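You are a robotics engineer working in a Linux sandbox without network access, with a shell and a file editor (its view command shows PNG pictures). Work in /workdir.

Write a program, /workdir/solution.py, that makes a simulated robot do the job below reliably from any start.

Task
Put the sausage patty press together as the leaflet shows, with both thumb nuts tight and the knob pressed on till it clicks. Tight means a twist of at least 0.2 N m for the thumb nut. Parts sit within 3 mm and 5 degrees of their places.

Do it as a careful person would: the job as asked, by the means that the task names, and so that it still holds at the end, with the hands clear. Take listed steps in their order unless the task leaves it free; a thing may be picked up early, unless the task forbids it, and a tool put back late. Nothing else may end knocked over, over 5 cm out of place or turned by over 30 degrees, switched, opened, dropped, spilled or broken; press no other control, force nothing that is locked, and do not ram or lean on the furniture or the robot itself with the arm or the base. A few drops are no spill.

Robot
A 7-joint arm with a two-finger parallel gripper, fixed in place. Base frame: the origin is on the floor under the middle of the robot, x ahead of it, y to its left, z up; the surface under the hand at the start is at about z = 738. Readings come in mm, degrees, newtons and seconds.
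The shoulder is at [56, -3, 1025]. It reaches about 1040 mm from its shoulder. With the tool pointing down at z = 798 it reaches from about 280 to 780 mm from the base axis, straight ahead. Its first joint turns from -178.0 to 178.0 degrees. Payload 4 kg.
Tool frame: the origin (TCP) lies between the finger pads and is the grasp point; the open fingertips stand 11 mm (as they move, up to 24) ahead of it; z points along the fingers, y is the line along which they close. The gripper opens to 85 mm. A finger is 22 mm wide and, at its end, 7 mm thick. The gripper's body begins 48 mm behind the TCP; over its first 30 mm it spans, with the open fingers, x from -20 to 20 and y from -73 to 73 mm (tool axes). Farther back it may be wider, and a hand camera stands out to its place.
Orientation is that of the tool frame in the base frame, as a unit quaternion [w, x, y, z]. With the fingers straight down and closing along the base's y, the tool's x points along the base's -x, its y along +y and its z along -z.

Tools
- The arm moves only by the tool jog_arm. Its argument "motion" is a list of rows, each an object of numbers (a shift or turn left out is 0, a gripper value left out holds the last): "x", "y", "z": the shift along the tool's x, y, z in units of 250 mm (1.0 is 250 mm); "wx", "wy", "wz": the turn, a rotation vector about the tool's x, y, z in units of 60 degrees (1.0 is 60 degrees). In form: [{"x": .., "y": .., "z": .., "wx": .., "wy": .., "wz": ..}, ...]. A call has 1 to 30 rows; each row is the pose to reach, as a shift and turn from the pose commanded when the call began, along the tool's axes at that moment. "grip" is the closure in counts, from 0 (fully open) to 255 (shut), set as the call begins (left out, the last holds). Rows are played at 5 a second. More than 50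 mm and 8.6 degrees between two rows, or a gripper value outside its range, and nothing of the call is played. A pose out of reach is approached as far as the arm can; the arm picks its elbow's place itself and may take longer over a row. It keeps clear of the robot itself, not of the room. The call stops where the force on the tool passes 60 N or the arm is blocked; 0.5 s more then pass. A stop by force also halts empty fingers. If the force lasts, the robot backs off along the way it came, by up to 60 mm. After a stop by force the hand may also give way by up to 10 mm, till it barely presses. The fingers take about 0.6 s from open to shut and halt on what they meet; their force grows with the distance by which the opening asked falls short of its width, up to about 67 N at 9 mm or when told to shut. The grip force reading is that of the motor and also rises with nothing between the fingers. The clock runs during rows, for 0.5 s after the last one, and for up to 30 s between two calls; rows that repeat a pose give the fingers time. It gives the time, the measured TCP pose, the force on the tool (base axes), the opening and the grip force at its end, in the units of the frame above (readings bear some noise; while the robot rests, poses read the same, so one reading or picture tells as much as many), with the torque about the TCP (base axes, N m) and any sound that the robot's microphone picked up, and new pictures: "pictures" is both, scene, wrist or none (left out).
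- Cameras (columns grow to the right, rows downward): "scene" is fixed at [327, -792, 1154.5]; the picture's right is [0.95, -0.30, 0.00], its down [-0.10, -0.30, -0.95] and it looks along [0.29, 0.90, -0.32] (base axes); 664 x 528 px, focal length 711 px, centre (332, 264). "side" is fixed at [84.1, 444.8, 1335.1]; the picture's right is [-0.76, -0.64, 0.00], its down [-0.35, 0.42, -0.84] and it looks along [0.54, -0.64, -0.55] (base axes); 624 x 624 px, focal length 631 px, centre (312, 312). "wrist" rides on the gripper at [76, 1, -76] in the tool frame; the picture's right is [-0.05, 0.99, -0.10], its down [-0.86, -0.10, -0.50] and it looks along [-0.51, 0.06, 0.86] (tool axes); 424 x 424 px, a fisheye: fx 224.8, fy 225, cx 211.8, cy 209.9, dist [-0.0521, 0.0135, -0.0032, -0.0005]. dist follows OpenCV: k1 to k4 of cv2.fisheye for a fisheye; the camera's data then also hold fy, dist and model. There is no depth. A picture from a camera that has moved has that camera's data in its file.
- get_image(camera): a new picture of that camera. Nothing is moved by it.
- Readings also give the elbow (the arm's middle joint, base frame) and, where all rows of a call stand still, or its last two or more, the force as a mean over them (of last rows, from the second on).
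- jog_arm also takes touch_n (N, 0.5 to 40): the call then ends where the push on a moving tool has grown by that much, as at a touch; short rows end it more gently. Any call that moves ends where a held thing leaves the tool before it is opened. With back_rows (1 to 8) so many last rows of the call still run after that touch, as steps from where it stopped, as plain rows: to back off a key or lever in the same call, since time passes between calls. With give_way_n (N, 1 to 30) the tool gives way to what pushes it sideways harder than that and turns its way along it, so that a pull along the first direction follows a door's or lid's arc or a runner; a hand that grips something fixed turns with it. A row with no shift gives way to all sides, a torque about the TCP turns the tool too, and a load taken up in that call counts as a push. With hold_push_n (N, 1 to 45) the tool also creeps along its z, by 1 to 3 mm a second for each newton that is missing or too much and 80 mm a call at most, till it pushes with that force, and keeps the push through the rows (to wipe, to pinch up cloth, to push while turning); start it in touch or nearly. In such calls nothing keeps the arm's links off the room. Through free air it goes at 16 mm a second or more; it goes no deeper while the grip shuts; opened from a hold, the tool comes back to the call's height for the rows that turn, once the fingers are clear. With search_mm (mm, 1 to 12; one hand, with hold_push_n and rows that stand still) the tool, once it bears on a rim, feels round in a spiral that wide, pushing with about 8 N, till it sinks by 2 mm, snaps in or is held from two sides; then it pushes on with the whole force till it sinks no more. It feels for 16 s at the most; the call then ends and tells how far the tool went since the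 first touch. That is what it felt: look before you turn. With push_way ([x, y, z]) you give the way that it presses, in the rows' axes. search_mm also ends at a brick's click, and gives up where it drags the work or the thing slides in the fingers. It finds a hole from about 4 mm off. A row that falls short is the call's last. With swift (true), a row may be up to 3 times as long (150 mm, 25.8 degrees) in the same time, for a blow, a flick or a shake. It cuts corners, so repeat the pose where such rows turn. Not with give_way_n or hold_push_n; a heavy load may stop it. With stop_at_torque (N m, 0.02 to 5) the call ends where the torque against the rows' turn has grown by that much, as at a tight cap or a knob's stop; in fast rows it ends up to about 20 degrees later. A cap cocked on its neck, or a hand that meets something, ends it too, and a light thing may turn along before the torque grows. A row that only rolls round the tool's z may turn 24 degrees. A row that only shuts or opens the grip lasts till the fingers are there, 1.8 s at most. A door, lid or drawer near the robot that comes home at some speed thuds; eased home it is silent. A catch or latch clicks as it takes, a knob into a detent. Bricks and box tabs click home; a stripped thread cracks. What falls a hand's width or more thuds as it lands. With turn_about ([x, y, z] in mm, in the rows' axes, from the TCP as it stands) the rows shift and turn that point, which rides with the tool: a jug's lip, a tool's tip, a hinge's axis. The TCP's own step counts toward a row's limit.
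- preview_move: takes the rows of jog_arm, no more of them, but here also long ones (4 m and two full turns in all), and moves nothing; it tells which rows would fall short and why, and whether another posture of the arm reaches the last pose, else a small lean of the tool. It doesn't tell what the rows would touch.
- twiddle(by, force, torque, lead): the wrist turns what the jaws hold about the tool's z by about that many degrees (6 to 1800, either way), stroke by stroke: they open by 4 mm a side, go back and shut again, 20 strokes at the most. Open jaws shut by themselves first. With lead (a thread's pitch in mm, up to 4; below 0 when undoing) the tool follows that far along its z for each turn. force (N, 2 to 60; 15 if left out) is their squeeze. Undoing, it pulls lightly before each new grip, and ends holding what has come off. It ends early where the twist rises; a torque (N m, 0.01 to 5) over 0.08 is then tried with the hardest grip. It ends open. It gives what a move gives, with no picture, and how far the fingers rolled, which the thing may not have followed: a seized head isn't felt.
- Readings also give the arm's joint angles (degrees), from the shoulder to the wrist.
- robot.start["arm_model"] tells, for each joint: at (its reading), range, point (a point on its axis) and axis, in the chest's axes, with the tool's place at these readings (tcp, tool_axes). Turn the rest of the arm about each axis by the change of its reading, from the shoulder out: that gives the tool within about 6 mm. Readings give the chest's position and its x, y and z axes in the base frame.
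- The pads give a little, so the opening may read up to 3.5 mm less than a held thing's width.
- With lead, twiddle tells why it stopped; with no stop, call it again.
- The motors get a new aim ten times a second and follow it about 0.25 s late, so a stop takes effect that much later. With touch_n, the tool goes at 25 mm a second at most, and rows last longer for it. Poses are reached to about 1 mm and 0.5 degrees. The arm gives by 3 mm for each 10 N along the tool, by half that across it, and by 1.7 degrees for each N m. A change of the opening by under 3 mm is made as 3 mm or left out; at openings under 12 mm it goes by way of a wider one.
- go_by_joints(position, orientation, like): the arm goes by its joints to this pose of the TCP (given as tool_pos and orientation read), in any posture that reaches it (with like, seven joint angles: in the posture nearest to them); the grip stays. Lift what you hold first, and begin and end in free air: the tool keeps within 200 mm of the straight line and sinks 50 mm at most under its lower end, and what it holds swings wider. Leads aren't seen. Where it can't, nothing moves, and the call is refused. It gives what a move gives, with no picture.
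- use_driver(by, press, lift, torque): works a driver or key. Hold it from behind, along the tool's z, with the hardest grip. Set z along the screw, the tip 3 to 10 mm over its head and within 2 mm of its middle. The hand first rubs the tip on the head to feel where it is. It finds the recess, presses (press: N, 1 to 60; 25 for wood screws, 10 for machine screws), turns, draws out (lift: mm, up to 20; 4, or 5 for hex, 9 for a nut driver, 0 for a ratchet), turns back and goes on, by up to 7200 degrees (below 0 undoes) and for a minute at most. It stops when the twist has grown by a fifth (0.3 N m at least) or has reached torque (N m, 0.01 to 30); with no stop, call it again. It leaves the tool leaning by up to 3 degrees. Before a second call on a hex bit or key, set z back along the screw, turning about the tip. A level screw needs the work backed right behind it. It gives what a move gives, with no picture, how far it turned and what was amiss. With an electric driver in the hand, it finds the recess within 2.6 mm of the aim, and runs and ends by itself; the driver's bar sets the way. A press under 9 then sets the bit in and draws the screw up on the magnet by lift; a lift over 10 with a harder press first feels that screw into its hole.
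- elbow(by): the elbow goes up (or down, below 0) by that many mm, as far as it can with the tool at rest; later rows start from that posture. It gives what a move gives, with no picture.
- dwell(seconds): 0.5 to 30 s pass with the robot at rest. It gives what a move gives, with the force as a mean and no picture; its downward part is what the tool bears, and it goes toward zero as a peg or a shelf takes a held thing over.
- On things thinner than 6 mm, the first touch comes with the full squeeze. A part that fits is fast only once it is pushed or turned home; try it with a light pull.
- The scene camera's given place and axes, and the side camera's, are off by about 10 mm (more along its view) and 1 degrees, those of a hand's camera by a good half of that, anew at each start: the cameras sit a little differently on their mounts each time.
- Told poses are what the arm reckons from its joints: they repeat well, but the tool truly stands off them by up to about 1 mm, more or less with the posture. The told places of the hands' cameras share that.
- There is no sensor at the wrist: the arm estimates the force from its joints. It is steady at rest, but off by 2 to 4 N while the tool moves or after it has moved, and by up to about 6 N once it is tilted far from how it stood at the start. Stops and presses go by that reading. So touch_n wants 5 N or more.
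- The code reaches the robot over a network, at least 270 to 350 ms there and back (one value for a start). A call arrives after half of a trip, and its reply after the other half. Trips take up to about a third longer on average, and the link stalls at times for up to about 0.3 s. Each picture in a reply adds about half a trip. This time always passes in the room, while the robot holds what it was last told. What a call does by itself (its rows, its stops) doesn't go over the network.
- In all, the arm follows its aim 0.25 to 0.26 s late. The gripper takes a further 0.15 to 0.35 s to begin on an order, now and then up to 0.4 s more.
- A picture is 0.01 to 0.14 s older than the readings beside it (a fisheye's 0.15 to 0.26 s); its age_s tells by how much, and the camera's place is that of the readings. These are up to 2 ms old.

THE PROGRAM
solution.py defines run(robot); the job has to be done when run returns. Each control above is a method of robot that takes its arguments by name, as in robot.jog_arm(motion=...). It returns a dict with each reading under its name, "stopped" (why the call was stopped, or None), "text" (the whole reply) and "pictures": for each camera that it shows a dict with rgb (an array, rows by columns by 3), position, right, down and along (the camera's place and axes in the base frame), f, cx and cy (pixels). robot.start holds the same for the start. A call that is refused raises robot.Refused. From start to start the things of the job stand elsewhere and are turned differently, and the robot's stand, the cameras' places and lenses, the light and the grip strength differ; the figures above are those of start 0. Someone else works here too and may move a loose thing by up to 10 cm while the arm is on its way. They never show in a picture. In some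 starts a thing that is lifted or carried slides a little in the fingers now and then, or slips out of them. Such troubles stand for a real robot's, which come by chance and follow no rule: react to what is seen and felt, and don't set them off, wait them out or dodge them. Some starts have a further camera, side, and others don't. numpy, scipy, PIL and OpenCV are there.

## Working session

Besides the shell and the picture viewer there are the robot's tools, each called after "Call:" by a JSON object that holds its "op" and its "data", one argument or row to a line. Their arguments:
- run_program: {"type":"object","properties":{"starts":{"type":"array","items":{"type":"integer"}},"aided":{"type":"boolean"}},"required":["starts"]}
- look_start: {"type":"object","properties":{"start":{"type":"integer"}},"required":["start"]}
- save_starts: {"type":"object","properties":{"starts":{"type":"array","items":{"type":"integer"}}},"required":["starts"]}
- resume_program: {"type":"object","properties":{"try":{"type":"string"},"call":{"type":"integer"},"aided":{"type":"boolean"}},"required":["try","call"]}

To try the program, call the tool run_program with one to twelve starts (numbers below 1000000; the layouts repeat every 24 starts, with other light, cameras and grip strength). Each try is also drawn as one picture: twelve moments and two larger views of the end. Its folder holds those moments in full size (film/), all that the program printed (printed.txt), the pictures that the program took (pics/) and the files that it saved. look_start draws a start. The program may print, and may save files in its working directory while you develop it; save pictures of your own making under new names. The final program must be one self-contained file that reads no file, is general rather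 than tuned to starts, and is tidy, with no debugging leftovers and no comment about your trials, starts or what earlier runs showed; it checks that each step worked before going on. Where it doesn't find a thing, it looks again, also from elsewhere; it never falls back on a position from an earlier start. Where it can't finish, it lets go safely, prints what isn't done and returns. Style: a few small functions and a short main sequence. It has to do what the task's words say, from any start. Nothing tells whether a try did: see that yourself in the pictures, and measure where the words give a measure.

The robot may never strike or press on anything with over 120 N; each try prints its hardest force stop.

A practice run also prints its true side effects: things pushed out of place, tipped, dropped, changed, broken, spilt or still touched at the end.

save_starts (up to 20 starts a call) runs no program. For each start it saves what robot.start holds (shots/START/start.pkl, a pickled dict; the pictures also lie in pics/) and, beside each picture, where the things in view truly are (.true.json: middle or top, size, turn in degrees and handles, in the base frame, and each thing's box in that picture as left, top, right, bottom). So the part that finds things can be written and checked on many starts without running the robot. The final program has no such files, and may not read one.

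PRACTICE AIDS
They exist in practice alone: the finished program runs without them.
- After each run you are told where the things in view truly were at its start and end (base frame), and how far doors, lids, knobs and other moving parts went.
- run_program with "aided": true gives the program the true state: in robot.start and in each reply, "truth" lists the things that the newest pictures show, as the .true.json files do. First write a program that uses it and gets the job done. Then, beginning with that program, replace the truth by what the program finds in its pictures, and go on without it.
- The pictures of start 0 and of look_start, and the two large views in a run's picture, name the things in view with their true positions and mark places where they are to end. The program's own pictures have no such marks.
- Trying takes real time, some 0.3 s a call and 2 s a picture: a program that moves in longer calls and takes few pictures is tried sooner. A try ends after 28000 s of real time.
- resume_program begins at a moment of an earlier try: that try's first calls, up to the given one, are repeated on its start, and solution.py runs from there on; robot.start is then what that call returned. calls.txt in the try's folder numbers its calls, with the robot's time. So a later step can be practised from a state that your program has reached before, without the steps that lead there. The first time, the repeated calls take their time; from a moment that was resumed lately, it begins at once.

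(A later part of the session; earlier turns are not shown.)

```bash
cd /workdir/dev; ls; cat build.sh; cat p1_model.py p2_vision.py
```

```text
a.png
build.sh
cal.pkl
cal0.pkl
ds.py
exp_flip.py
harness.py
lg.sh
lib0.py
m_scene0.png
m_scene1.png
m_side0.png
m_side1.png
m_wrist0.png
m_wrist1.png
mont.py
o1.txt
o2.txt
p1_model.py
p2_vision.py
p3_find.py
p4_arm.py
p5_plan.py
p6_job.py
rep.py
t1.py
t2.py
t3.py
t4.py
t5.py
t6.py
t7.py
tab.py
tab2.py
#!/bin/bash
# build.sh [extra files appended, e.g. harness.py]
cd /workdir/dev; cat p[0-9]_*.py "$@" > ../solution.py; python3 -c "exec(open('../solution.py').read())" && wc -l ../solution.py
"""Puts the patty press together: disc, ring, plunger, cross bar, two thumb nuts, knob.

The parts are found by fitting their outlines to pictures of the wrist camera, whose mount is
calibrated on them first. Lengths are in mm, angles in degrees, poses are 4 x 4 matrices.
"""
import cv2
import numpy as np
from scipy import ndimage
from scipy.optimize import linear_sum_assignment
from scipy.spatial import ConvexHull, cKDTree
from scipy.spatial.transform import Rotation

norm = np.linalg.norm


# ---------------------------------------------------------------- poses

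def shift(x=0.0, y=0.0, z=0.0):
    pose = np.eye(4)
    pose[:3, 3] = x, y, z
    return pose


def turn(x=0.0, y=0.0, z=0.0):
    pose = np.eye(4)
    pose[:3, :3] = cv2.Rodrigues(np.radians([x, y, z]))[0]
    return pose


def inverse(pose):
    return np.linalg.inv(pose)


def moved(pose, points):
    return np.asarray(points) @ pose[:3, :3].T + pose[:3, 3]


def origin(pose):
    return pose[:3, 3].copy()


def with_origin(pose, point):
    return shift(*(point - origin(pose))) @ pose


def twist(pose):
    """The shift and the rotation vector of a pose."""
    return np.r_[origin(pose), Rotation.from_matrix(pose[:3, :3]).as_rotvec(degrees=True)]


def from_twist(values):
    return shift(*values[:3]) @ turn(*values[3:])


def heading(vector):
    return np.degrees(np.arctan2(vector[1], vector[0]))


def wrap(angle, period=360):
    return (angle + period / 2) % period - period / 2


# ---------------------------------------------------------------- shapes

class Shape:
    """A part at nominal size, upright, with its origin under its middle.

    solids: (x, half length, half width, profile); a profile of (radius, z) is swept round that rectangle.
    circles: (x, radius, z, facing) of holes and grooves.
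    tint: weights of log R, G, B whose sum is higher on the part than around it.
    tilts: those at which it can rest on the table.
    """

    def __init__(self, solids, circles, tint, tilts=(0,)):
        self.solids = [(x, a, b, np.array(profile, float)) for x, a, b, profile in solids]
        self.tint, self.tilts, self.round = tint, tilts, solids[0][1] == 0
        self.height = max(profile[-1, 1] for *_, profile in self.solids)
        edges = [edge for solid in self.solids for edge in self.solid_edges(*solid)]
        edges += [self.rim(x, 0, 0, r, z, (0, up), (0, up), True) for x, r, z, up in circles]
        self.points, self.tangents, self.left, self.right, self.sharp = map(np.concatenate, zip(*edges))

    @staticmethod
    def rim(x, a, b, r, z, below, above, sharp):
        """Points of a level edge, their tangents and the normals of the two faces that meet there."""
        if a:
            long, short = np.linspace(-a, a, int(a)), np.linspace(-b, b, int(b))
            sides = [(a, v, 0) for v in short] + [(u, b, 1) for u in long]
            u, v, quarter = np.array(sides + [(-u, -v, k + 2) for u, v, k in sides]).T
            angle = quarter * np.pi / 2
        else:
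            angle = np.linspace(0, 2 * np.pi, 2 * int(10 + 2 * r), endpoint=False)
            u = v = 0 * angle
        out, up = np.c_[np.cos(angle), np.sin(angle), 0 * angle], np.array([0, 0, 1])
        return (np.c_[x + u, v, z + 0 * u] + r * out, np.cross(up, out), below[0] * out + below[1] * up,
                above[0] * out + above[1] * up, np.full(len(u), sharp))

    def solid_edges(self, x, a, b, profile):
        """The rims of a solid and, on a round one, the lines up its side that may form its outline."""
        steps = np.diff(profile, axis=0)
        normals = np.vstack([(0, -1), steps[:, ::-1] * (1, -1) / norm(steps, axis=1)[:, None], (0, 1)])
        for (r, z), below, above in zip(profile, normals, normals[1:]):
            yield self.rim(x, a, b, r, z, below, above, below @ above < 0.5)
        for start, step, normal in zip(profile, steps, normals[1:] if a == 0 else []):
            for share in np.arange(0.7, norm(step), 2) / norm(step):
                points, tangents, out, _, sharp = self.rim(x, 0, 0, *(start + share * step), normal, normal, False)
                spread = tangents * np.tan(np.pi / len(points))
                yield points, np.cross(out, tangents), out - spread, out + spread, sharp

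    def distance(self, points):
        """Rough distance to the surface, below 0 inside."""
        x, y, z = np.moveaxis(points, -1, 0)
        gaps = []
        for middle, a, b, profile in self.solids:
            radius = np.hypot(np.maximum(abs(x - middle) - a, 0), np.maximum(abs(y) - b, 0))
            ends = np.maximum(profile[0, 1] - z, z - profile[-1, 1])
            gaps.append(np.maximum(radius - np.interp(z, profile[:, 1], profile[:, 0]), ends))
        return np.min(gaps, axis=0)


RED, PALE, DARK, BRASS = (1, -1, 0), (-2, 0, 2), (-1, 0, 0), (0, 1, -1)
POST_X, PLATE_TOP, POST_TOP, STUD_TOP = 60, 18, 80, 108
BASE = Shape([(0, 80, 45, [(1, 0), (3.2, 1.7), (4.5, 4), (4.6, 14.7), (3.5, 16.6), (1, PLATE_TOP)]),
              (0, 0, 0, [(4.5, PLATE_TOP), (4.5, 21), (3.5, 22)])]
             + [(x, 0, 0, profile) for x in (-POST_X, POST_X)
                for profile in ([(7, PLATE_TOP), (7, POST_TOP)], [(4, POST_TOP), (4, STUD_TOP - 2), (3, STUD_TOP)])],
             [], RED)
DISC = Shape([(0, 0, 0, [(26, 0), (26, 12)])], [(0, 5.5, 0, -1)], PALE, (0, 90, 180))
RING = Shape([(0, 0, 0, [(30, 0), (30, 36)])], [(0, 26.7, 36, 1), (0, 27, 0, -1)], DARK, (0, 90))
PLUNGER = Shape([(0, 0, 0, [(24.5, 0), (25.8, 1.2), (26, 11)]), (0, 0, 0, [(6, 12), (6, 107), (5, 108)])],
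                [], PALE, (0, 102))
BAR = Shape([(0, 79, 13, [(1, 0), (1, 14)])],
            [(x, r, 14, 1) for x, r in ((-POST_X, 4.3), (0, 6.3), (POST_X, 4.3))], RED)
NUT = Shape([(0, 0, 0, [(14.5, 4), (14.5, 16)]), (0, 0, 0, [(9, 0), (9, 4)])],
            [(0, 4, 16, 1), (0, 4.4, 0, -1)], BRASS, (0, 90, 180))
KNOB = Shape([(0, 0, 0, [(10.5, 0), (10.5, 12), (19.5, 18.5), (19.5, 30), (12.5, 35)])],
             [(0, 6.5, 0, -1)], DARK, (0, 64, 90, 180))


class Part:
    """seat: its place on the base; entry: how far above it the part first meets the press;
    width, grip: what the fingers span, and at what height on the part. All at nominal size."""

    def __init__(self, name, shape, seat, entry, width, grip):
        self.name, self.shape, self.seat, self.entry, self.width, self.grip = name, shape, seat, entry, width, grip
        self.pose, self.seated = None, False

    def hull(self, scene):
        return moved(self.pose, scene.scale * self.shape.points[::5])

    def middle(self, scene):
        return moved(self.pose, (0, 0, scene.scale * self.shape.height / 2))

    def upright(self):
        return self.pose[2, 2] > 0.98


def press_parts():
    """The base, then the other parts in the leaflet's order."""
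    nut_start = STUD_TOP - 6.3
    return [Part("base", BASE, (0, 0, 0), 0, 14, 60),
            Part("grooved disc", DISC, (0, 0, PLATE_TOP), 5, 52, 9),
            Part("patty ring", RING, (0, 0, PLATE_TOP), 13, 60, 22),
            Part("plunger", PLUNGER, (0, 0, 31), 23, 12, 80),
            Part("cross bar", BAR, (0, 0, POST_TOP), 59, 28, 7),
            Part("first thumb nut", NUT, (-POST_X, 0, nut_start), 7, 29, 12),
            Part("second thumb nut", NUT, (POST_X, 0, nut_start), 7, 29, 12),
            Part("knob", KNOB, (0, 0, 128), 11, 39.5, 24)]


# ---------------------------------------------------------------- the hand

CAMERA = np.array([76, 0, -76])


def tip_length(opening):
    """How far the fingertips stand ahead of the TCP: they swing on links as they close."""
    return np.sqrt(57.15 ** 2 - (opening / 2 - 5) ** 2) - 32.7 + opening / 140


def hand_distance(points, opening):
    """Rough distance of points in the tool frame to the fingers, their links and the gripper's body."""
    x, y, z = np.moveaxis(points, -1, 0)
    x, y, back = abs(x), abs(y), tip_length(opening) - z
    fingers = np.max([x - 11, opening / 2 - y, y - opening / 2 - 7 - 0.3 * np.maximum(back, 0), -back, back - 40], 0)
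    hollow = np.minimum(np.interp(z, (-48, -22), (5 + opening / 4.5, opening / 2)) - y, z + 48)
    links = np.max([x - 20, 0.7 * (y - opening / 2 + 18 - back), y - 73, 36 - back, hollow], 0)
    return np.minimum(fingers, links)


def wrist_distance(points):
    """Rough distance of points in the tool frame to the camera and the wrist."""
    barrel = np.maximum(norm(points[:, :2], axis=1) - 55, points[:, 2] + 72)
    return np.minimum(barrel, norm(points - CAMERA - (9, 0, -14), axis=1) - 30)


def hand_corners(opening):
    """Outermost points of the fingertips, the links, the wrist and the camera, in the tool frame."""
    rings = [(11, opening / 2 + 7, tip_length(opening)), (20, 73, -45), (55, 30, -72), (45, 45, -310)]
    corners = [(i * x, j * y, z) for x, y, z in rings for i in (-1, 1) for j in (-1, 1)]
    return np.array(corners + [CAMERA + (18, j * 18, 4) for j in (-1, 1)])


# ---------------------------------------------------------------- vision

FAINT = 0.2


class View:
    """A picture of the wrist camera, with the tool's pose and opening."""

    def __init__(self, picture, tool, opening):
        self.tool, self.opening = tool, opening
        self.told = shift(*picture["position"])
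        self.told[:3, :3] = np.c_[picture["right"], picture["down"], picture["along"]]
        self.focal = np.array([picture["f"], picture.get("fy", picture["f"])])
        self.centre = np.array([picture["cx"], picture["cy"]])
        self.dist = picture["dist"]
        self.rgb = picture["rgb"].astype(np.float32)
        self.edges = edge_directions(self.rgb)

    def project(self, points):
        """Pixels of points given in the camera's frame."""
        radius = np.hypot(points[..., 0], points[..., 1]) + 1e-9
        angle = np.minimum(np.arctan2(radius, points[..., 2]), 1.4)
        bent = angle * np.polyval([*self.dist[::-1], 1], angle ** 2)
        return points[..., :2] * (bent / radius)[..., None] * self.focal + self.centre

    def in_frame(self, pixels):
        size = np.array(self.rgb.shape[1::-1])
        return (abs(pixels - size / 2) < size / 2 - 5).all(-1) & (norm(pixels - self.centre, axis=-1) < 0.52 * size[0])


def sample(image, pixels):
    return cv2.remap(image, pixels.astype(np.float32), None, cv2.INTER_LINEAR, borderMode=cv2.BORDER_REPLICATE)


def edge_directions(rgb):
    """Cosine and sine of twice the direction across each edge, fading out where it is faint."""
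    smooth = cv2.GaussianBlur(np.sqrt(rgb + 30), (0, 0), 0.7)
    slope = (cv2.Scharr(smooth, -1, 1, 0) + 1j * cv2.Scharr(smooth, -1, 0, 1)) / 32
    doubled = (slope ** 2).sum(2) / ((abs(slope) ** 2).sum(2) + FAINT ** 2)
    return np.dstack([doubled.real, doubled.imag])


def nearest_edges(view, pixels, normals, reach):
    """Offset along each normal, in pixels, of the clearest edge within reach, and a weight for it."""
    steps = np.arange(-reach - 2, reach + 2.1, 0.25)
    line = pixels[:, None] + steps[:, None] * normals[:, None]
    along = normals[:, None, ::-1] * (1, -1)
    colour = sum(sample(view.rgb, line + k * along) for k in (-1, 0, 1)) / 3
    colour /= np.sqrt(colour.mean(1, keepdims=True) + 30)
    slope = 2 * norm(ndimage.gaussian_filter1d(colour, 2.2, axis=1, order=1), axis=2)
    before, here, after = slope[:, :-2], slope[:, 1:-1], slope[:, 2:]
    steps = steps[1:-1]
    merit = (here >= before) * (here > after) * (abs(steps) <= reach) * here * np.exp(-(steps / reach) ** 2)
    best = np.arange(len(pixels)), merit.argmax(1)
    fine = (after - before)[best] / np.maximum(2 * here - before - after, 1e-6)[best] / 8
    return steps[best[1]] + np.clip(fine, -0.2, 0.2), (merit[best] > 0) * np.clip(here[best] / 0.5 - 0.2, 0, 1)


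class Scene:
    """What is known of the table, the parts and the camera's mount."""

    def __init__(self):
        self.table, self.scale, self.mount = 738.0, 0.96, np.eye(4)
        self.parts = press_parts()
        self.base = self.parts[0]

    def others(self, part=None):
        return [other for other in self.parts if other is not part and other.pose is not None]

    def seat(self, part):
        return self.base.pose @ shift(*self.scale * np.array(part.seat))

    def camera(self, view):
        return view.told @ self.mount

    def pixels(self, view, points):
        return view.project(moved(inverse(self.camera(view)), points))

    def distance(self, part, points):
        return self.scale * part.shape.distance(moved(inverse(part.pose), points) / self.scale)

    def in_sight(self, view, points):
        """Which points lie in the picture and are not hidden by the hand."""
        to_tool = inverse(view.tool)
        eye, local = moved(to_tool, origin(self.camera(view))), moved(to_tool, points)
        free = view.in_frame(self.pixels(view, points))
        for x in (20, 11, 4, -4, -11):
            share = (eye[0] - x) / np.maximum(eye[0] - local[..., :1], eye[0] - x)
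            free &= hand_distance(eye + share * (local - eye), view.opening) > 2
        return free

    def outline(self, view, part):
        """The visible edge points of a part in its own frame, their pixels and their normals in the picture."""
        shape, eye = part.shape, origin(self.camera(view))
        rays = moved(inverse(part.pose), eye) / self.scale - shape.points
        left, right = (rays * shape.left).sum(1) > 0, (rays * shape.right).sum(1) > 0
        index = np.flatnonzero((left != right) | (shape.sharp & left))
        points = moved(part.pose, self.scale * shape.points[index])
        rays = (eye - points) / norm(eye - points, axis=1)[:, None]
        path = points[:, None] + np.r_[1.5, 3:180:3][:, None] * rays[:, None]
        seen = self.in_sight(view, points) & (self.distance(part, path).min(1) > -0.25)
        for other in self.others(part):
            if norm(path[::8] - origin(other.pose), axis=2).min(initial=999) < 130:
                seen &= self.distance(other, path).min(1) > 0
        index, points = index[seen], points[seen]
        pixels, bounding = self.pixels(view, points), (left != right)[index]
        keep = np.flatnonzero(bounding | (cKDTree(pixels[bounding]).query(pixels)[0] > 3))
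        keep = keep[np.unique(pixels[keep] // 2, axis=0, return_index=True)[1]]
        index, points, pixels = index[keep], points[keep], pixels[keep]
        along = self.pixels(view, points + 0.1 * shape.tangents[index] @ part.pose[:3, :3].T) - pixels
        return shape.points[index], pixels, along[:, ::-1] * (1, -1) / (norm(along, axis=1)[:, None] + 1e-12)

    def match(self, view, part, reach):
        """Pairs a part's outline with edges of the picture."""
        points, pixels, normals = self.outline(view, part)
        offsets, weights = nearest_edges(view, pixels, normals, reach) if len(points) else np.zeros((2, 0))
        return points, pixels + offsets[:, None] * normals, normals, weights

    def misfit(self, view, part, points, edges, normals, _):
        return ((self.pixels(view, moved(part.pose, self.scale * points)) - edges) * normals).sum(1)

    def support(self, views, part, offsets=np.zeros((1, 3))):
        """How well the pictures bear out a part's outline, from about 0 to 1, with the part shifted by each offset."""
        votes = [np.zeros((len(offsets), 8))]
        for view in views:
            points, _, normals = self.outline(view, part)
            if len(points):
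                pixels = self.pixels(view, moved(part.pose, self.scale * points) + offsets[:, None])
                votes.append((sample(view.edges, pixels) @ (1, 1j) * (normals @ (1, -1j)) ** 2).real)
        return np.hstack(votes).mean(1)

    def fit(self, views, parts, apply, spread, reaches):
        """Finds the values, of about the given spread, with which apply(values) lays the outlines on the edges."""
        values, unit = np.zeros(len(spread)), np.eye(len(spread))
        apply(values)
        for reach in reaches:
            matches = [(view, part, *self.match(view, part, reach)) for view in views for part in parts]
            trust = np.concatenate([match[-1] for match in matches])

            def errors(trial):
                apply(trial * spread)
                return np.concatenate([self.misfit(*match) for match in matches])

            error, step = errors(values), 0 * values
            slopes = np.array([(errors(values + 0.01 * axis) - error) / 0.01 for axis in unit])
            for _ in range(8):
                weighted = slopes * trust / (1 + ((error + step @ slopes) / (0.25 * reach)) ** 2)
                step = -np.linalg.solve(weighted @ slopes.T + unit, weighted @ error + values)
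            values = values + step
            apply(values * spread)

    def calibrate(self, views, parts, reaches):
        """Fits the camera's mount, the table's height, the parts' size and their places on the table together."""
        mount, table, scale, poses = self.mount, self.table, self.scale, [part.pose for part in parts]

        def apply(values):
            self.mount, self.table, self.scale = mount @ from_twist(values[:6]), table + values[6], scale + values[7]
            for part, pose, (x, y, yaw) in zip(parts, poses, values[8:].reshape(-1, 3)):
                part.pose = shift(x, y, values[6]) @ pose @ turn(z=yaw)

        self.fit(views, parts, apply, [4, 4, 4, 0.7, 0.7, 0.7, 10, 0.04] + [10, 10, 5] * len(parts), reaches)
```

```bash
cd /workdir/dev; cat p3_find.py p4_arm.py
```

```text
# ---------------------------------------------------------------- finding parts

CELL = 2.5
BORNE_OUT = 0.4


def clarity(scene, view, points):
    """How well a picture shows these points: best from near and from above."""
    rays = origin(scene.camera(view)) - points
    return scene.in_sight(view, points) * (200 * rays[..., 2] ** 2 / norm(rays, axis=-1) ** 3) ** 3


def best_views(scene, views, part):
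    rated = [(clarity(scene, view, part.hull(scene)).mean(), view) for view in views]
    return [view for rating, view in sorted(rated, key=lambda pair: -pair[0])[:3] if rating > 0]


def level_grid(centre, radius, height, step):
    steps = np.arange(-radius, radius + 1, step)
    return np.dstack(np.meshgrid(centre[0] + steps, centre[1] + steps, height))


def from_above(scene, views, grid):
    """The pictures blended on a level grid, and the cells that any of them shows."""
    colours = [sample(view.rgb, scene.pixels(view, grid)) for view in views]
    weights = np.array([cv2.resize(clarity(scene, view, grid[2::4, 2::4]), grid.shape[:2]) for view in views])
    return np.float32(np.average(colours, 0, np.stack([weights ** 2 + 1e-12] * 3, -1))), weights.max(0) > 1e-3


def resting(scene, part, tilt, yaw=0):
    """The part's pose when it rests with its middle over the origin."""
    pose = turn(z=yaw) @ turn(y=tilt) @ shift(z=-scene.scale * part.shape.height / 2)
    return shift(z=-moved(pose, scene.scale * part.shape.points)[:, 2].min()) @ pose


def likeness(scene, part, tints, edges):
    """For each cell of a blend, how much a patch with the part's footprint and tint stands out there."""
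    columns = np.array([level_grid((0, 0), 46 * CELL, z, CELL) for z in range(2, 32, 4)])
    patch = np.uint8(scene.distance(part, columns).min(0) < 0.5)
    core, rim = cv2.erode(patch, None), cv2.dilate(patch, None, iterations=3) - patch
    contrast = cv2.filter2D(tints, -1, core / core.sum() - rim / rim.sum())
    model = edge_directions(np.float32(np.dstack([patch + 0.3 * core] * 3)) * 4)
    outline = sum(cv2.filter2D(edges[..., k], -1, model[..., k]) for k in (0, 1)) / norm(model, axis=2).sum()
    return outline + 0.5 * np.clip(contrast, -0.5, 0.5)


def likely_poses(scene, views, part, near, radius, tilt=0):
    """The poses, at the level of the point near, where the part's likeness is highest, with their likeness."""
    size = scene.scale * part.shape.solids[0][3].max(0)
    grid = level_grid(near, radius, near[2] + (size[0] if tilt % 180 else size[1] - 1), CELL)
    colours, allowed = from_above(scene, views, grid)
    tints, edges = np.log(colours + 10) @ part.shape.tint, edge_directions(colours)
    for other in scene.others(part):
        allowed &= scene.distance(other, level_grid(near, radius, near[2] + 10, CELL)) > 8
    headings = range(0, 180, 4) if not part.shape.round else range(0, 360, 10) if tilt % 180 else [0]
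    poses, scores = [resting(scene, part, tilt, yaw) for yaw in headings], []
    for part.pose in poses:
        scores.append(likeness(scene, part, tints, edges))
    score, best = np.max(scores, 0) * allowed, np.argmax(scores, 0)
    peaks = np.argwhere((score == ndimage.maximum_filter(score, 11)) & (score > 0.01))
    peaks = sorted(map(tuple, peaks), key=lambda cell: -score[cell])[:1 + radius // 45]
    return [(shift(*grid[cell][:2], near[2]) @ poses[best[cell]], score[cell]) for cell in peaks]


def settle(scene, views, part, reach, plane=None, angles=(0,), spread=(5, 5, 0, 5)):
    """Shifts a part by up to reach, and turns it, in a plane (the table's) to where the pictures show it."""
    plane = shift(*part.middle(scene)) if plane is None else plane
    offsets = level_grid((0, 0), reach, 0, 1.5).reshape(-1, 3)
    start, votes = inverse(plane) @ part.pose, []

    def apply(values):
        part.pose = plane @ shift(*values[:3]) @ turn(z=values[3]) @ start

    for angle in angles:
        apply((0, 0, 0, angle))
        votes.append(scene.support(views, part, offsets @ plane[:3, :3].T))
    i, j = np.unravel_index(np.argmax(votes), np.shape(votes))
    best = np.r_[offsets[j], angles[i]]
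    scene.fit(views, [part], lambda values: apply(best + values), spread, (2.5, 1.5) if part.shape.round else (6, 3, 1.5))
    return scene.support(views, part)[0]


def sightings(scene, views, part, near, radius, tilts=(0,)):
    """Rating, middle and pose of each spot where the pictures may show the part."""
    found = []
    for tilt in tilts:
        for part.pose, score in likely_poses(scene, views, part, near, radius, tilt):
            angles = range(0, 360, 10) if tilt % 180 else (0,)
            support = settle(scene, best_views(scene, views, part), part, 9, angles=angles)
            if support > BORNE_OUT:
                found.append((support + score, part.middle(scene), part.pose))
    part.pose = None
    return found


def identify(scene, views, parts):
    """Finds the loose parts. Some look alike, so the spots are shared out for the best total rating."""
    found = [(row, *seen) for row, part in enumerate(parts)
             for seen in sightings(scene, views, part, origin(scene.base.pose), 500)]
    spots = np.array([middle for _, _, middle, _ in found])
    ratings, poses = np.zeros((len(parts), len(found))), {}
    for row, rating, middle, pose in sorted(found, key=lambda seen: seen[1]):
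        column = np.argmax(norm((spots - middle)[:, :2], axis=1) < 22)
        ratings[row, column], poses[row, column] = rating, pose
    for row, column in zip(*linear_sum_assignment(ratings, maximize=True)):
        parts[row].pose = poses.get((row, column))


# ---------------------------------------------------------------- the arm

SHOULDER = np.array([60, 0, 1025])
UPPER_ARM, FOREARM, WRIST_TO_TCP, REACH = 421, 314, 309.5, 720


class Trouble(Exception):
    """A step did not go as it should."""


def hand_pose(point, yaw, pitch=0):
    """Fingers down with the camera toward yaw; pitch tips them toward the camera's side."""
    return shift(*point) @ turn(z=yaw) @ turn(x=180) @ turn(y=pitch)


def bearing(point):
    return heading(point - SHOULDER)


def wrist(pose):
    return moved(pose, (0, 0, -WRIST_TO_TCP)) - SHOULDER


def wrist_angles(pose):
    """The readings of the last three joints, up to their signs, with the elbow up."""
    span = norm(wrist(pose))
    bend = np.arccos(np.clip((span ** 2 + FOREARM ** 2 - UPPER_ARM ** 2) / (2 * span * FOREARM), -1, 1))
    forearm = turn(z=heading(wrist(pose))) @ turn(y=90 + np.degrees(bend - np.arcsin(wrist(pose)[2] / span)))
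    local = inverse(forearm) @ pose
    return heading(local[:2, 2]), np.degrees(np.arccos(np.clip(local[2, 2], -1, 1))), heading(local[2, :2])


def within_reach(pose):
    """The pose, leaning outward about the fingertips as far as the arm needs."""
    tips = shift(*moved(pose, (0, 0, 20))) @ turn(z=bearing(origin(pose)))
    for lean in range(60):
        leaning = tips @ turn(y=-lean) @ inverse(tips) @ pose
        if norm(wrist(leaning)) <= REACH:
            break
    return leaning


def attitude(pose, roll=0):
    """Place, lean and yaw; the yaw is counted so that no way between two poses passes the wrist's stop."""
    axis = np.cross((0, 0, -1), pose[:3, 2])
    lean = axis * np.degrees(np.arctan2(norm(axis), -pose[2, 2])) / (norm(axis) + 1e-12)
    ahead = bearing(origin(pose)) + roll
    return np.r_[origin(pose), lean[:2], ahead + wrap(heading((turn(*-lean) @ pose)[:, 0]) - ahead)]


class Arm:
    def __init__(self, robot):
        self.robot, self.sounds = robot, []
        self.reply = self.pose = self.aim = self.opening = None

    def call(self, name, **arguments):
        """Runs a control and notes its readings; gives why it stopped."""
        self.reply = getattr(self.robot, name)(**arguments)
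        self.pose = shift(*self.reply["tool_pos"])
        self.pose[:3, :3] = Rotation.from_quat(np.roll(self.reply["orientation"], -1)).as_matrix()
        self.opening = self.reply["finger_gap"]
        self.sounds.append(str(self.reply.get("heard")))
        if name not in ("jog_arm", "dwell"):
            self.aim = self.pose
        return self.reply["stopped"] or ""

    def unfold(self):
        """Takes a posture with the elbow up and the wrist in the middle of its range."""
        orientation = np.roll(Rotation.from_matrix(hand_pose((0, 0, 0), 0, 10)[:3, :3]).as_quat(), 1)
        self.call("go_by_joints", position=[490, 80, 1040], orientation=orientation.tolist(),
                  like=[10, 20, 0, 90, 0, 60, -10])

    def play(self, poses, **options):
        rows = [twist(inverse(self.aim) @ pose) / (250, 250, 250, 60, 60, 60) for pose in poses]
        motion = [dict(zip(("x", "y", "z", "wx", "wy", "wz"), row.tolist())) for row in rows]
        stopped = self.call("jog_arm", motion=motion, **options)
        miss = twist(inverse(poses[-1]) @ self.pose)
        self.aim = self.pose if stopped or norm(miss) > 3 else poses[-1] @ from_twist(0.3 * miss)
        return stopped

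    def move(self, goal, step=40, roll=8, **options):
        """Goes straight to a pose; gives whether a touch or twist that was asked for stopped it."""
        start = attitude(self.aim, self.reply["joint angles"][6])
        way = attitude(goal) - start
        count = int(max(norm(way[:3]) / step, norm(way[3:]) / roll)) + 1
        path = [shift(x, y, z) @ turn(u, v) @ hand_pose((0, 0, 0), yaw)
                for x, y, z, u, v, yaw in np.linspace(start, start + way, count + 1)[1:]]
        for first in range(0, count, 20):
            stopped = self.play(path[first:first + 20], **options)
            if "left the tool" in stopped or stopped and not options:
                raise Trouble(stopped.split(";")[0])
            if stopped:
                return True
        return False

    def grip(self, opening):
        self.play([self.aim], grip=int(np.clip(round(3 * (85 - opening)), 0, 255)))

    def look(self):
        self.call("dwell", seconds=0.5)
        return View(self.robot.get_image(camera="wrist")["pictures"]["wrist"], self.pose, self.opening)
```

```bash
cd /workdir/dev; cat p5_plan.py p6_job.py
```

```text
# ---------------------------------------------------------------- planning

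PITCHES = (0, 8, 15, 22, 30, 45, 58, -20, -33, -45)
FINGER_PLAY = 16


def yaws(part):
    return range(0, 360, 15 if part.shape.round else 180)


def grasps(scene, part, pitch):
    """Poses of the tool, at this pitch, whose fingers close level across the part."""
    low = moved(part.pose, (0, 0, scene.scale * part.grip)) - (0, 0, 9)
    low[2] = max(low[2], part.hull(scene)[:, 2].min() + 2.5)
    corner = 11 if pitch >= 0 else -11
    leaning = shift(x=pitch / 5 - corner) @ turn(y=pitch) @ shift(x=corner, z=-tip_length(scene.scale * part.width))
    axis = part.pose[:3, 2 if part.shape.round else 0]
    headings = yaws(part) if abs(axis[2]) > 0.98 else (heading(axis), heading(-axis))
    return [hand_pose(low, yaw) @ leaning for yaw in headings]


def most_upright(scene, part, in_hand):
    """The smallest tilt at which a part that is held so can be set down, with the hand clear of the table."""
    for tilt in (sign * tilt for tilt in part.shape.tilts for sign in (1, -1)):
        tool = resting_tool(scene, part, in_hand, tilt)
        if tool[2, 2] < -0.45 and moved(tool, hand_corners(0)[4:])[:, 2].min() > 5:
            break
    return tilt


def resting_tool(scene, part, in_hand, tilt):
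    """The tool's pose when the part that it holds rests at the origin with this tilt."""
    tool = hand_pose((0, 0, 0), 0, heading((-in_hand[2, 2], in_hand[0, 2])) - tilt)
    return shift(*origin(resting(scene, part, tilt)) - origin(tool @ in_hand)) @ tool


class Room:
    """Rates poses of the hand by the room that it has among the other parts.

    Only the table between the robot and the parts is known to be free; beyond it, things may rise steeply.
    """

    def __init__(self, scene, part, opening):
        self.scene, self.opening = scene, opening
        self.obstacles = cKDTree(np.vstack([other.hull(scene) for other in scene.others(part)]))

    def outside(self, points):
        return (points[..., :2] @ self.scene.free[:, :2].T + self.scene.free[:, 2]).max(-1)

    def cost(self, tool):
        near = self.obstacles.data[self.obstacles.query_ball_point(moved(tool, (0, 0, -100)), 180)]
        local = moved(inverse(tool), near)
        gap = np.minimum(hand_distance(local, self.opening), wrist_distance(local)).min(initial=25)
        corners = moved(tool, hand_corners(self.opening))
        beyond = np.maximum(self.outside(corners) - 0.5 * (corners[:, 2] - self.scene.table), 0)
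        swivel, bend, roll = np.abs(wrist_angles(tool))
        strain = np.maximum([norm(wrist(tool)) - REACH, 300 - norm(wrist(tool)), swivel - 100, 12 - bend, bend - 110,
                             roll - 140], 0).sum()
        return 25 - gap + 12 * max(6 - gap, 0) + 0.7 * beyond.max() + roll / 15 + 30 * strain

    def best(self, tools):
        return min(tools, key=self.cost)


def plan_pick(scene, part, shunned):
    """The tool's pose for taking a part: so that it can go on the press if it is upright, else be turned up."""
    width = scene.scale * part.width
    room, options = Room(scene, part, width + FINGER_PLAY), []
    for pitch in PITCHES:
        tools = grasps(scene, part, pitch)
        hold = inverse(part.pose) @ tools[0]
        placing = min(60, *(room.cost(scene.seat(part) @ turn(z=yaw) @ hold) for yaw in yaws(part)))
        for tool in tools:
            if not part.upright():
                placing = 3 * abs(most_upright(scene, part, inverse(tool) @ part.pose))
            if not part.shape.round:
                tool = within_reach(tool)
                tool = shift(z=abs(tool[2, 1]) * (width / 2 + 7)) @ tool
            tried = sum(40 * (tool[:3, 1] @ other[:3, 1]) ** 8 for other in shunned)
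            options.append((room.cost(tool) + placing + 0.8 * abs(pitch) + 600 * abs(tool[2, 1]) + tried, tool))
    return min(options, key=lambda option: option[0])[1]


def plan_set_down(scene, part, in_hand):
    """The tool's pose for putting the held part, as upright as it can, on a free spot within easy reach."""
    room = Room(scene, part, scene.scale * part.width + FINGER_PLAY)
    tilt = most_upright(scene, part, in_hand)
    level = resting_tool(scene, part, in_hand, tilt)
    points = moved(in_hand, scene.scale * part.shape.points[::25])
    taken = cKDTree(room.obstacles.data[:, :2])

    def cost(tool):
        placed = moved(tool, points)
        crowded = 3 * max(60 - taken.query(placed[:, :2])[0].min(), 0) + 4 * max(room.outside(placed).max() + 10, 0)
        return room.cost(tool) + crowded + 0.4 * abs(norm((origin(tool) - SHOULDER)[:2]) - 520)

    spots = level_grid(origin(scene.base.pose), 390, scene.table, 30).reshape(-1, 3)
    return min((shift(*spot) @ turn(z=bearing(spot) + roll) @ level for spot in spots[room.outside(spots) < 0]
                for roll in ((-100, -70, 70, 100) if tilt else range(-90, 91, 45))), key=cost)


def viewpoint(scene, target, roll, pitch, height):
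    """A pose of the tool at this height from which the camera has the target ahead of the fingers."""
    tool = hand_pose((0, 0, scene.table + height), bearing(target) + roll, pitch)
    eye, ray = moved(tool, CAMERA), tool[:3, :3] @ (-0.36, 0, 1)
    return within_reach(shift(*(target - eye - ray * (target[2] - eye[2]) / ray[2])) @ tool)


# ---------------------------------------------------------------- the job

TORQUE, THREAD_PITCH = 0.4, 1.25


class Job:
    def __init__(self, robot):
        self.arm, self.scene = Arm(robot), Scene()
        self.held = self.in_hand = None

    # ---- moving about

    def lifted(self, tool):
        """The pose straight above this one at which the hand and its load pass over everything."""
        points = hand_corners(self.arm.opening)
        if self.held:
            points = np.vstack([points, moved(self.in_hand, self.scene.scale * self.held.shape.points)])
        tops = [part.hull(self.scene)[:, 2].max() for part in self.scene.others(self.held)]
        rise = max(tops + [self.scene.table + STUD_TOP]) + 18 - moved(tool, points)[:, 2].min()
        return within_reach(shift(z=max(rise, 0)) @ tool)

    def rise(self):
        self.arm.move(self.lifted(self.arm.aim), step=25)

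    def hover(self, tool):
        self.arm.move(self.lifted(tool), step=30 if self.held else 45)

    def release(self):
        if self.held:
            self.held.pose = self.arm.pose @ self.in_hand
        self.arm.grip(self.arm.opening + FINGER_PLAY - 3)
        self.held = None
        self.rise()

    # ---- looking

    def look_from(self, tools):
        views = []
        for tool in tools:
            self.hover(tool)
            views.append(self.arm.look())
        return views

    def sweep(self, x):
        return self.look_from(within_reach(hand_pose((x, y, 1010), 0, 22)) for y in range(-320, 481, 200))

    def look_round(self, target, height):
        stations = ((-110, 15), (0, 0), (110, 0), (0, 28))
        return self.look_from(viewpoint(self.scene, target, roll, pitch, height) for roll, pitch in stations)

    def survey(self):
        """Finds the base, calibrates the camera on it and finds the other parts."""
        self.arm.unfold()
        self.arm.grip(85)
        for x in (540, 600, 480):
            scene = self.scene = Scene()
            base, views = scene.base, self.sweep(x)
            base.pose = likely_poses(scene, views, base, (600, 50, scene.table), 600)[0][0]
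            scene.calibrate(best_views(scene, views, base), [base], (10, 8, 5, 3, 2))
            views += self.look_round(origin(base.pose), 165)
            scene.calibrate(views, [base], (14, 10, 6, 3, 2, 1.5))
            identify(scene, views, scene.parts[1:])
            if scene.support(views, base)[0] > 0.55 and scene.others() == scene.parts:
                scene.calibrate(views, scene.parts, (2, 1.5))
                scene.free = ConvexHull(np.vstack([SHOULDER] + [part.hull(scene) for part in scene.parts])[:, :2]).equations
                return
        raise Trouble("not all parts were found")

    def search(self, part):
        """Finds a part that is not where it was, however it lies: first near there, then on the whole table."""
        scene, last = self.scene, part.pose
        spot = np.r_[part.middle(scene)[:2], scene.table]
        self.arm.grip(85)
        views = self.look_from(viewpoint(scene, spot, roll, 15, 220) for roll in (-60, 60))
        for radius in (150, 450):
            found = sightings(scene, views, part, spot, radius, part.shape.tilts)
            if found:
                _, middle, part.pose = max(found, key=lambda seen: seen[0])
                close = self.look_round(middle, 120)
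                found = sightings(scene, close, part, np.r_[middle[:2], scene.table], 40, part.shape.tilts)
            if found:
                part.pose = max(found, key=lambda seen: seen[0])[2]
                return
            views += self.sweep(540)
        part.pose = last
        raise Trouble(f"the {part.name} is nowhere to be seen")

    def follow_base(self, view):
        """Updates the place of the base and of what sits on it."""
        scene = self.scene
        if settle(scene, [view], scene.base, 6) < BORNE_OUT:
            raise Trouble("the base is not where it was")
        for part in scene.parts:
            if part.seated:
                part.pose = scene.seat(part)

    def follow_held(self, view):
        """Updates how the held part sits in the fingers."""
        scene, part = self.scene, self.held
        if abs(view.opening - scene.scale * part.width) > 5:
            raise Trouble(f"the {part.name} is not between the fingers")
        part.pose = view.tool @ self.in_hand
        before = scene.support([view], part)[0]
        pads = view.tool @ shift(z=tip_length(view.opening) - 8) @ turn(x=90)
        if settle(scene, [view], part, 12, pads, range(-24, 25, 4), (3, 3, 0.3, 3)) > before + 0.15:
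            self.in_hand = inverse(view.tool) @ part.pose
        part.pose = view.tool @ self.in_hand

    # ---- handling

    def pick(self, part):
        scene, arm, shunned = self.scene, self.arm, []
        width = scene.scale * part.width
        for _ in range(5):
            hold = inverse(part.pose) @ plan_pick(scene, part, shunned)
            arm.grip(85)
            self.hover(part.pose @ hold)
            if settle(scene, [arm.look()], part, 6) < BORNE_OUT:
                self.search(part)
                continue
            tool = part.pose @ hold
            arm.grip(width + FINGER_PLAY)
            if not arm.move(tool, step=6, touch_n=8):
                arm.grip(0)
                if abs(arm.opening - width) < 4:
                    view = arm.look()
                    settle(scene, [view], part, 3)
                    self.held, self.in_hand = part, inverse(view.tool) @ part.pose
                    return self.rise()
                arm.grip(width + FINGER_PLAY)
            shunned.append(tool)
            self.rise()
        raise Trouble(f"the {part.name} could not be gripped")

    def set_down(self):
        """Puts the held part on a free spot of the table."""
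        tool = plan_set_down(self.scene, self.held, self.in_hand)
        self.hover(tool)
        if not self.arm.move(shift(z=10) @ tool, step=6, touch_n=8):
            self.arm.move(shift(z=-10) @ tool, step=2, touch_n=7)
        self.release()

    def insert(self):
        """Lowers the held part to its seat. Where it lands on a rim, it is lifted and tried a little aside."""
        scene, arm, part = self.scene, self.arm, self.held
        room = Room(scene, part, arm.opening + FINGER_PLAY)

        def tool(yaw, x=0, y=0, z=0):
            return shift(x, y, z) @ scene.seat(part) @ turn(z=yaw) @ inverse(self.in_hand)

        def check():
            view = arm.look()
            self.follow_held(view)
            self.follow_base(view)

        yaw = min(yaws(part), key=lambda angle: room.cost(tool(angle)))
        if room.cost(tool(yaw)) > 90 or abs(tool(yaw)[2, 1]) > 0.03:
            raise Trouble(f"the {part.name} has to be gripped anew")
        self.hover(tool(yaw))
        check()
        for x, y in ((0, 0), (0, 0), (1.5, 0), (-1.5, 0), (0, 1.5), (0, -1.5)):
            arm.move(tool(yaw, z=part.entry + 8), step=12)
            check()
            arm.move(tool(yaw, x, y, part.entry + 4), step=4)
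            arm.move(tool(yaw, x, y, -6), step=2.5, touch_n=7)
            if (arm.pose @ self.in_hand - scene.seat(part))[2, 3] < 2:
                self.release()
                part.pose = scene.seat(part)
                part.seated = settle(scene, [arm.look()], part, 3) > BORNE_OUT
                if not part.seated:
                    raise Trouble(f"the {part.name} is not seen on its seat")
                return
            arm.move(shift(z=5) @ arm.aim, step=5)
        self.rise()
        raise Trouble(f"the {part.name} does not go onto its seat")

    def let_go(self):
        """Frees the hand; what it still holds is put down on the table."""
        if self.held and self.arm.opening > 5:
            self.rise()
            self.set_down()
        else:
            self.release()

    def put_on(self, part):
        for attempt in range(6):
            try:
                if attempt:
                    self.let_go()
                    self.search(part)
                self.pick(part)
                return self.insert()
            except Trouble as trouble:
                print(f"Trying again: {trouble}.")
        raise Trouble(f"the {part.name} could not be put on")

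    def tighten(self, nut):
        scene, arm = self.scene, self.arm
        room = Room(scene, nut, 45)
        tool = shift(z=1.5) @ room.best(grasps(scene, nut, 0))
        self.hover(tool)
        self.follow_base(arm.look())
        tool = shift(z=1.5) @ room.best(grasps(scene, nut, 0))
        arm.move(tool, step=5, touch_n=8)
        for _ in range(5):
            if "rose" in arm.call("twiddle", by=1800, force=15, torque=0.3, lead=THREAD_PITCH):
                break
        nut.seat = (*nut.seat[:2], 94)
        self.rise()

    def press(self, knob):
        scene, arm = self.scene, self.arm
        top = moved(scene.seat(knob), (0, 0, scene.scale * KNOB.height + tip_length(0)))
        tool = within_reach(hand_pose(top + (0, 0, 5), bearing(top)))
        arm.grip(0)
        self.hover(tool)
        arm.move(shift(z=-12) @ tool, step=2.5, touch_n=7)
        for force in (20, 30, 38, 45):
            arm.play([arm.aim] * 8, hold_push_n=force)
            if "snap" in arm.sounds[-1]:
                break
        self.rise()


def run(robot):
    job = Job(robot)
    job.survey()
    _, *stack, first_nut, second_nut, knob = job.scene.parts
    for part in stack:
        job.put_on(part)
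    for nut in (first_nut, second_nut):
        job.put_on(nut)
        job.tighten(nut)
    job.put_on(knob)
    job.press(knob)
```

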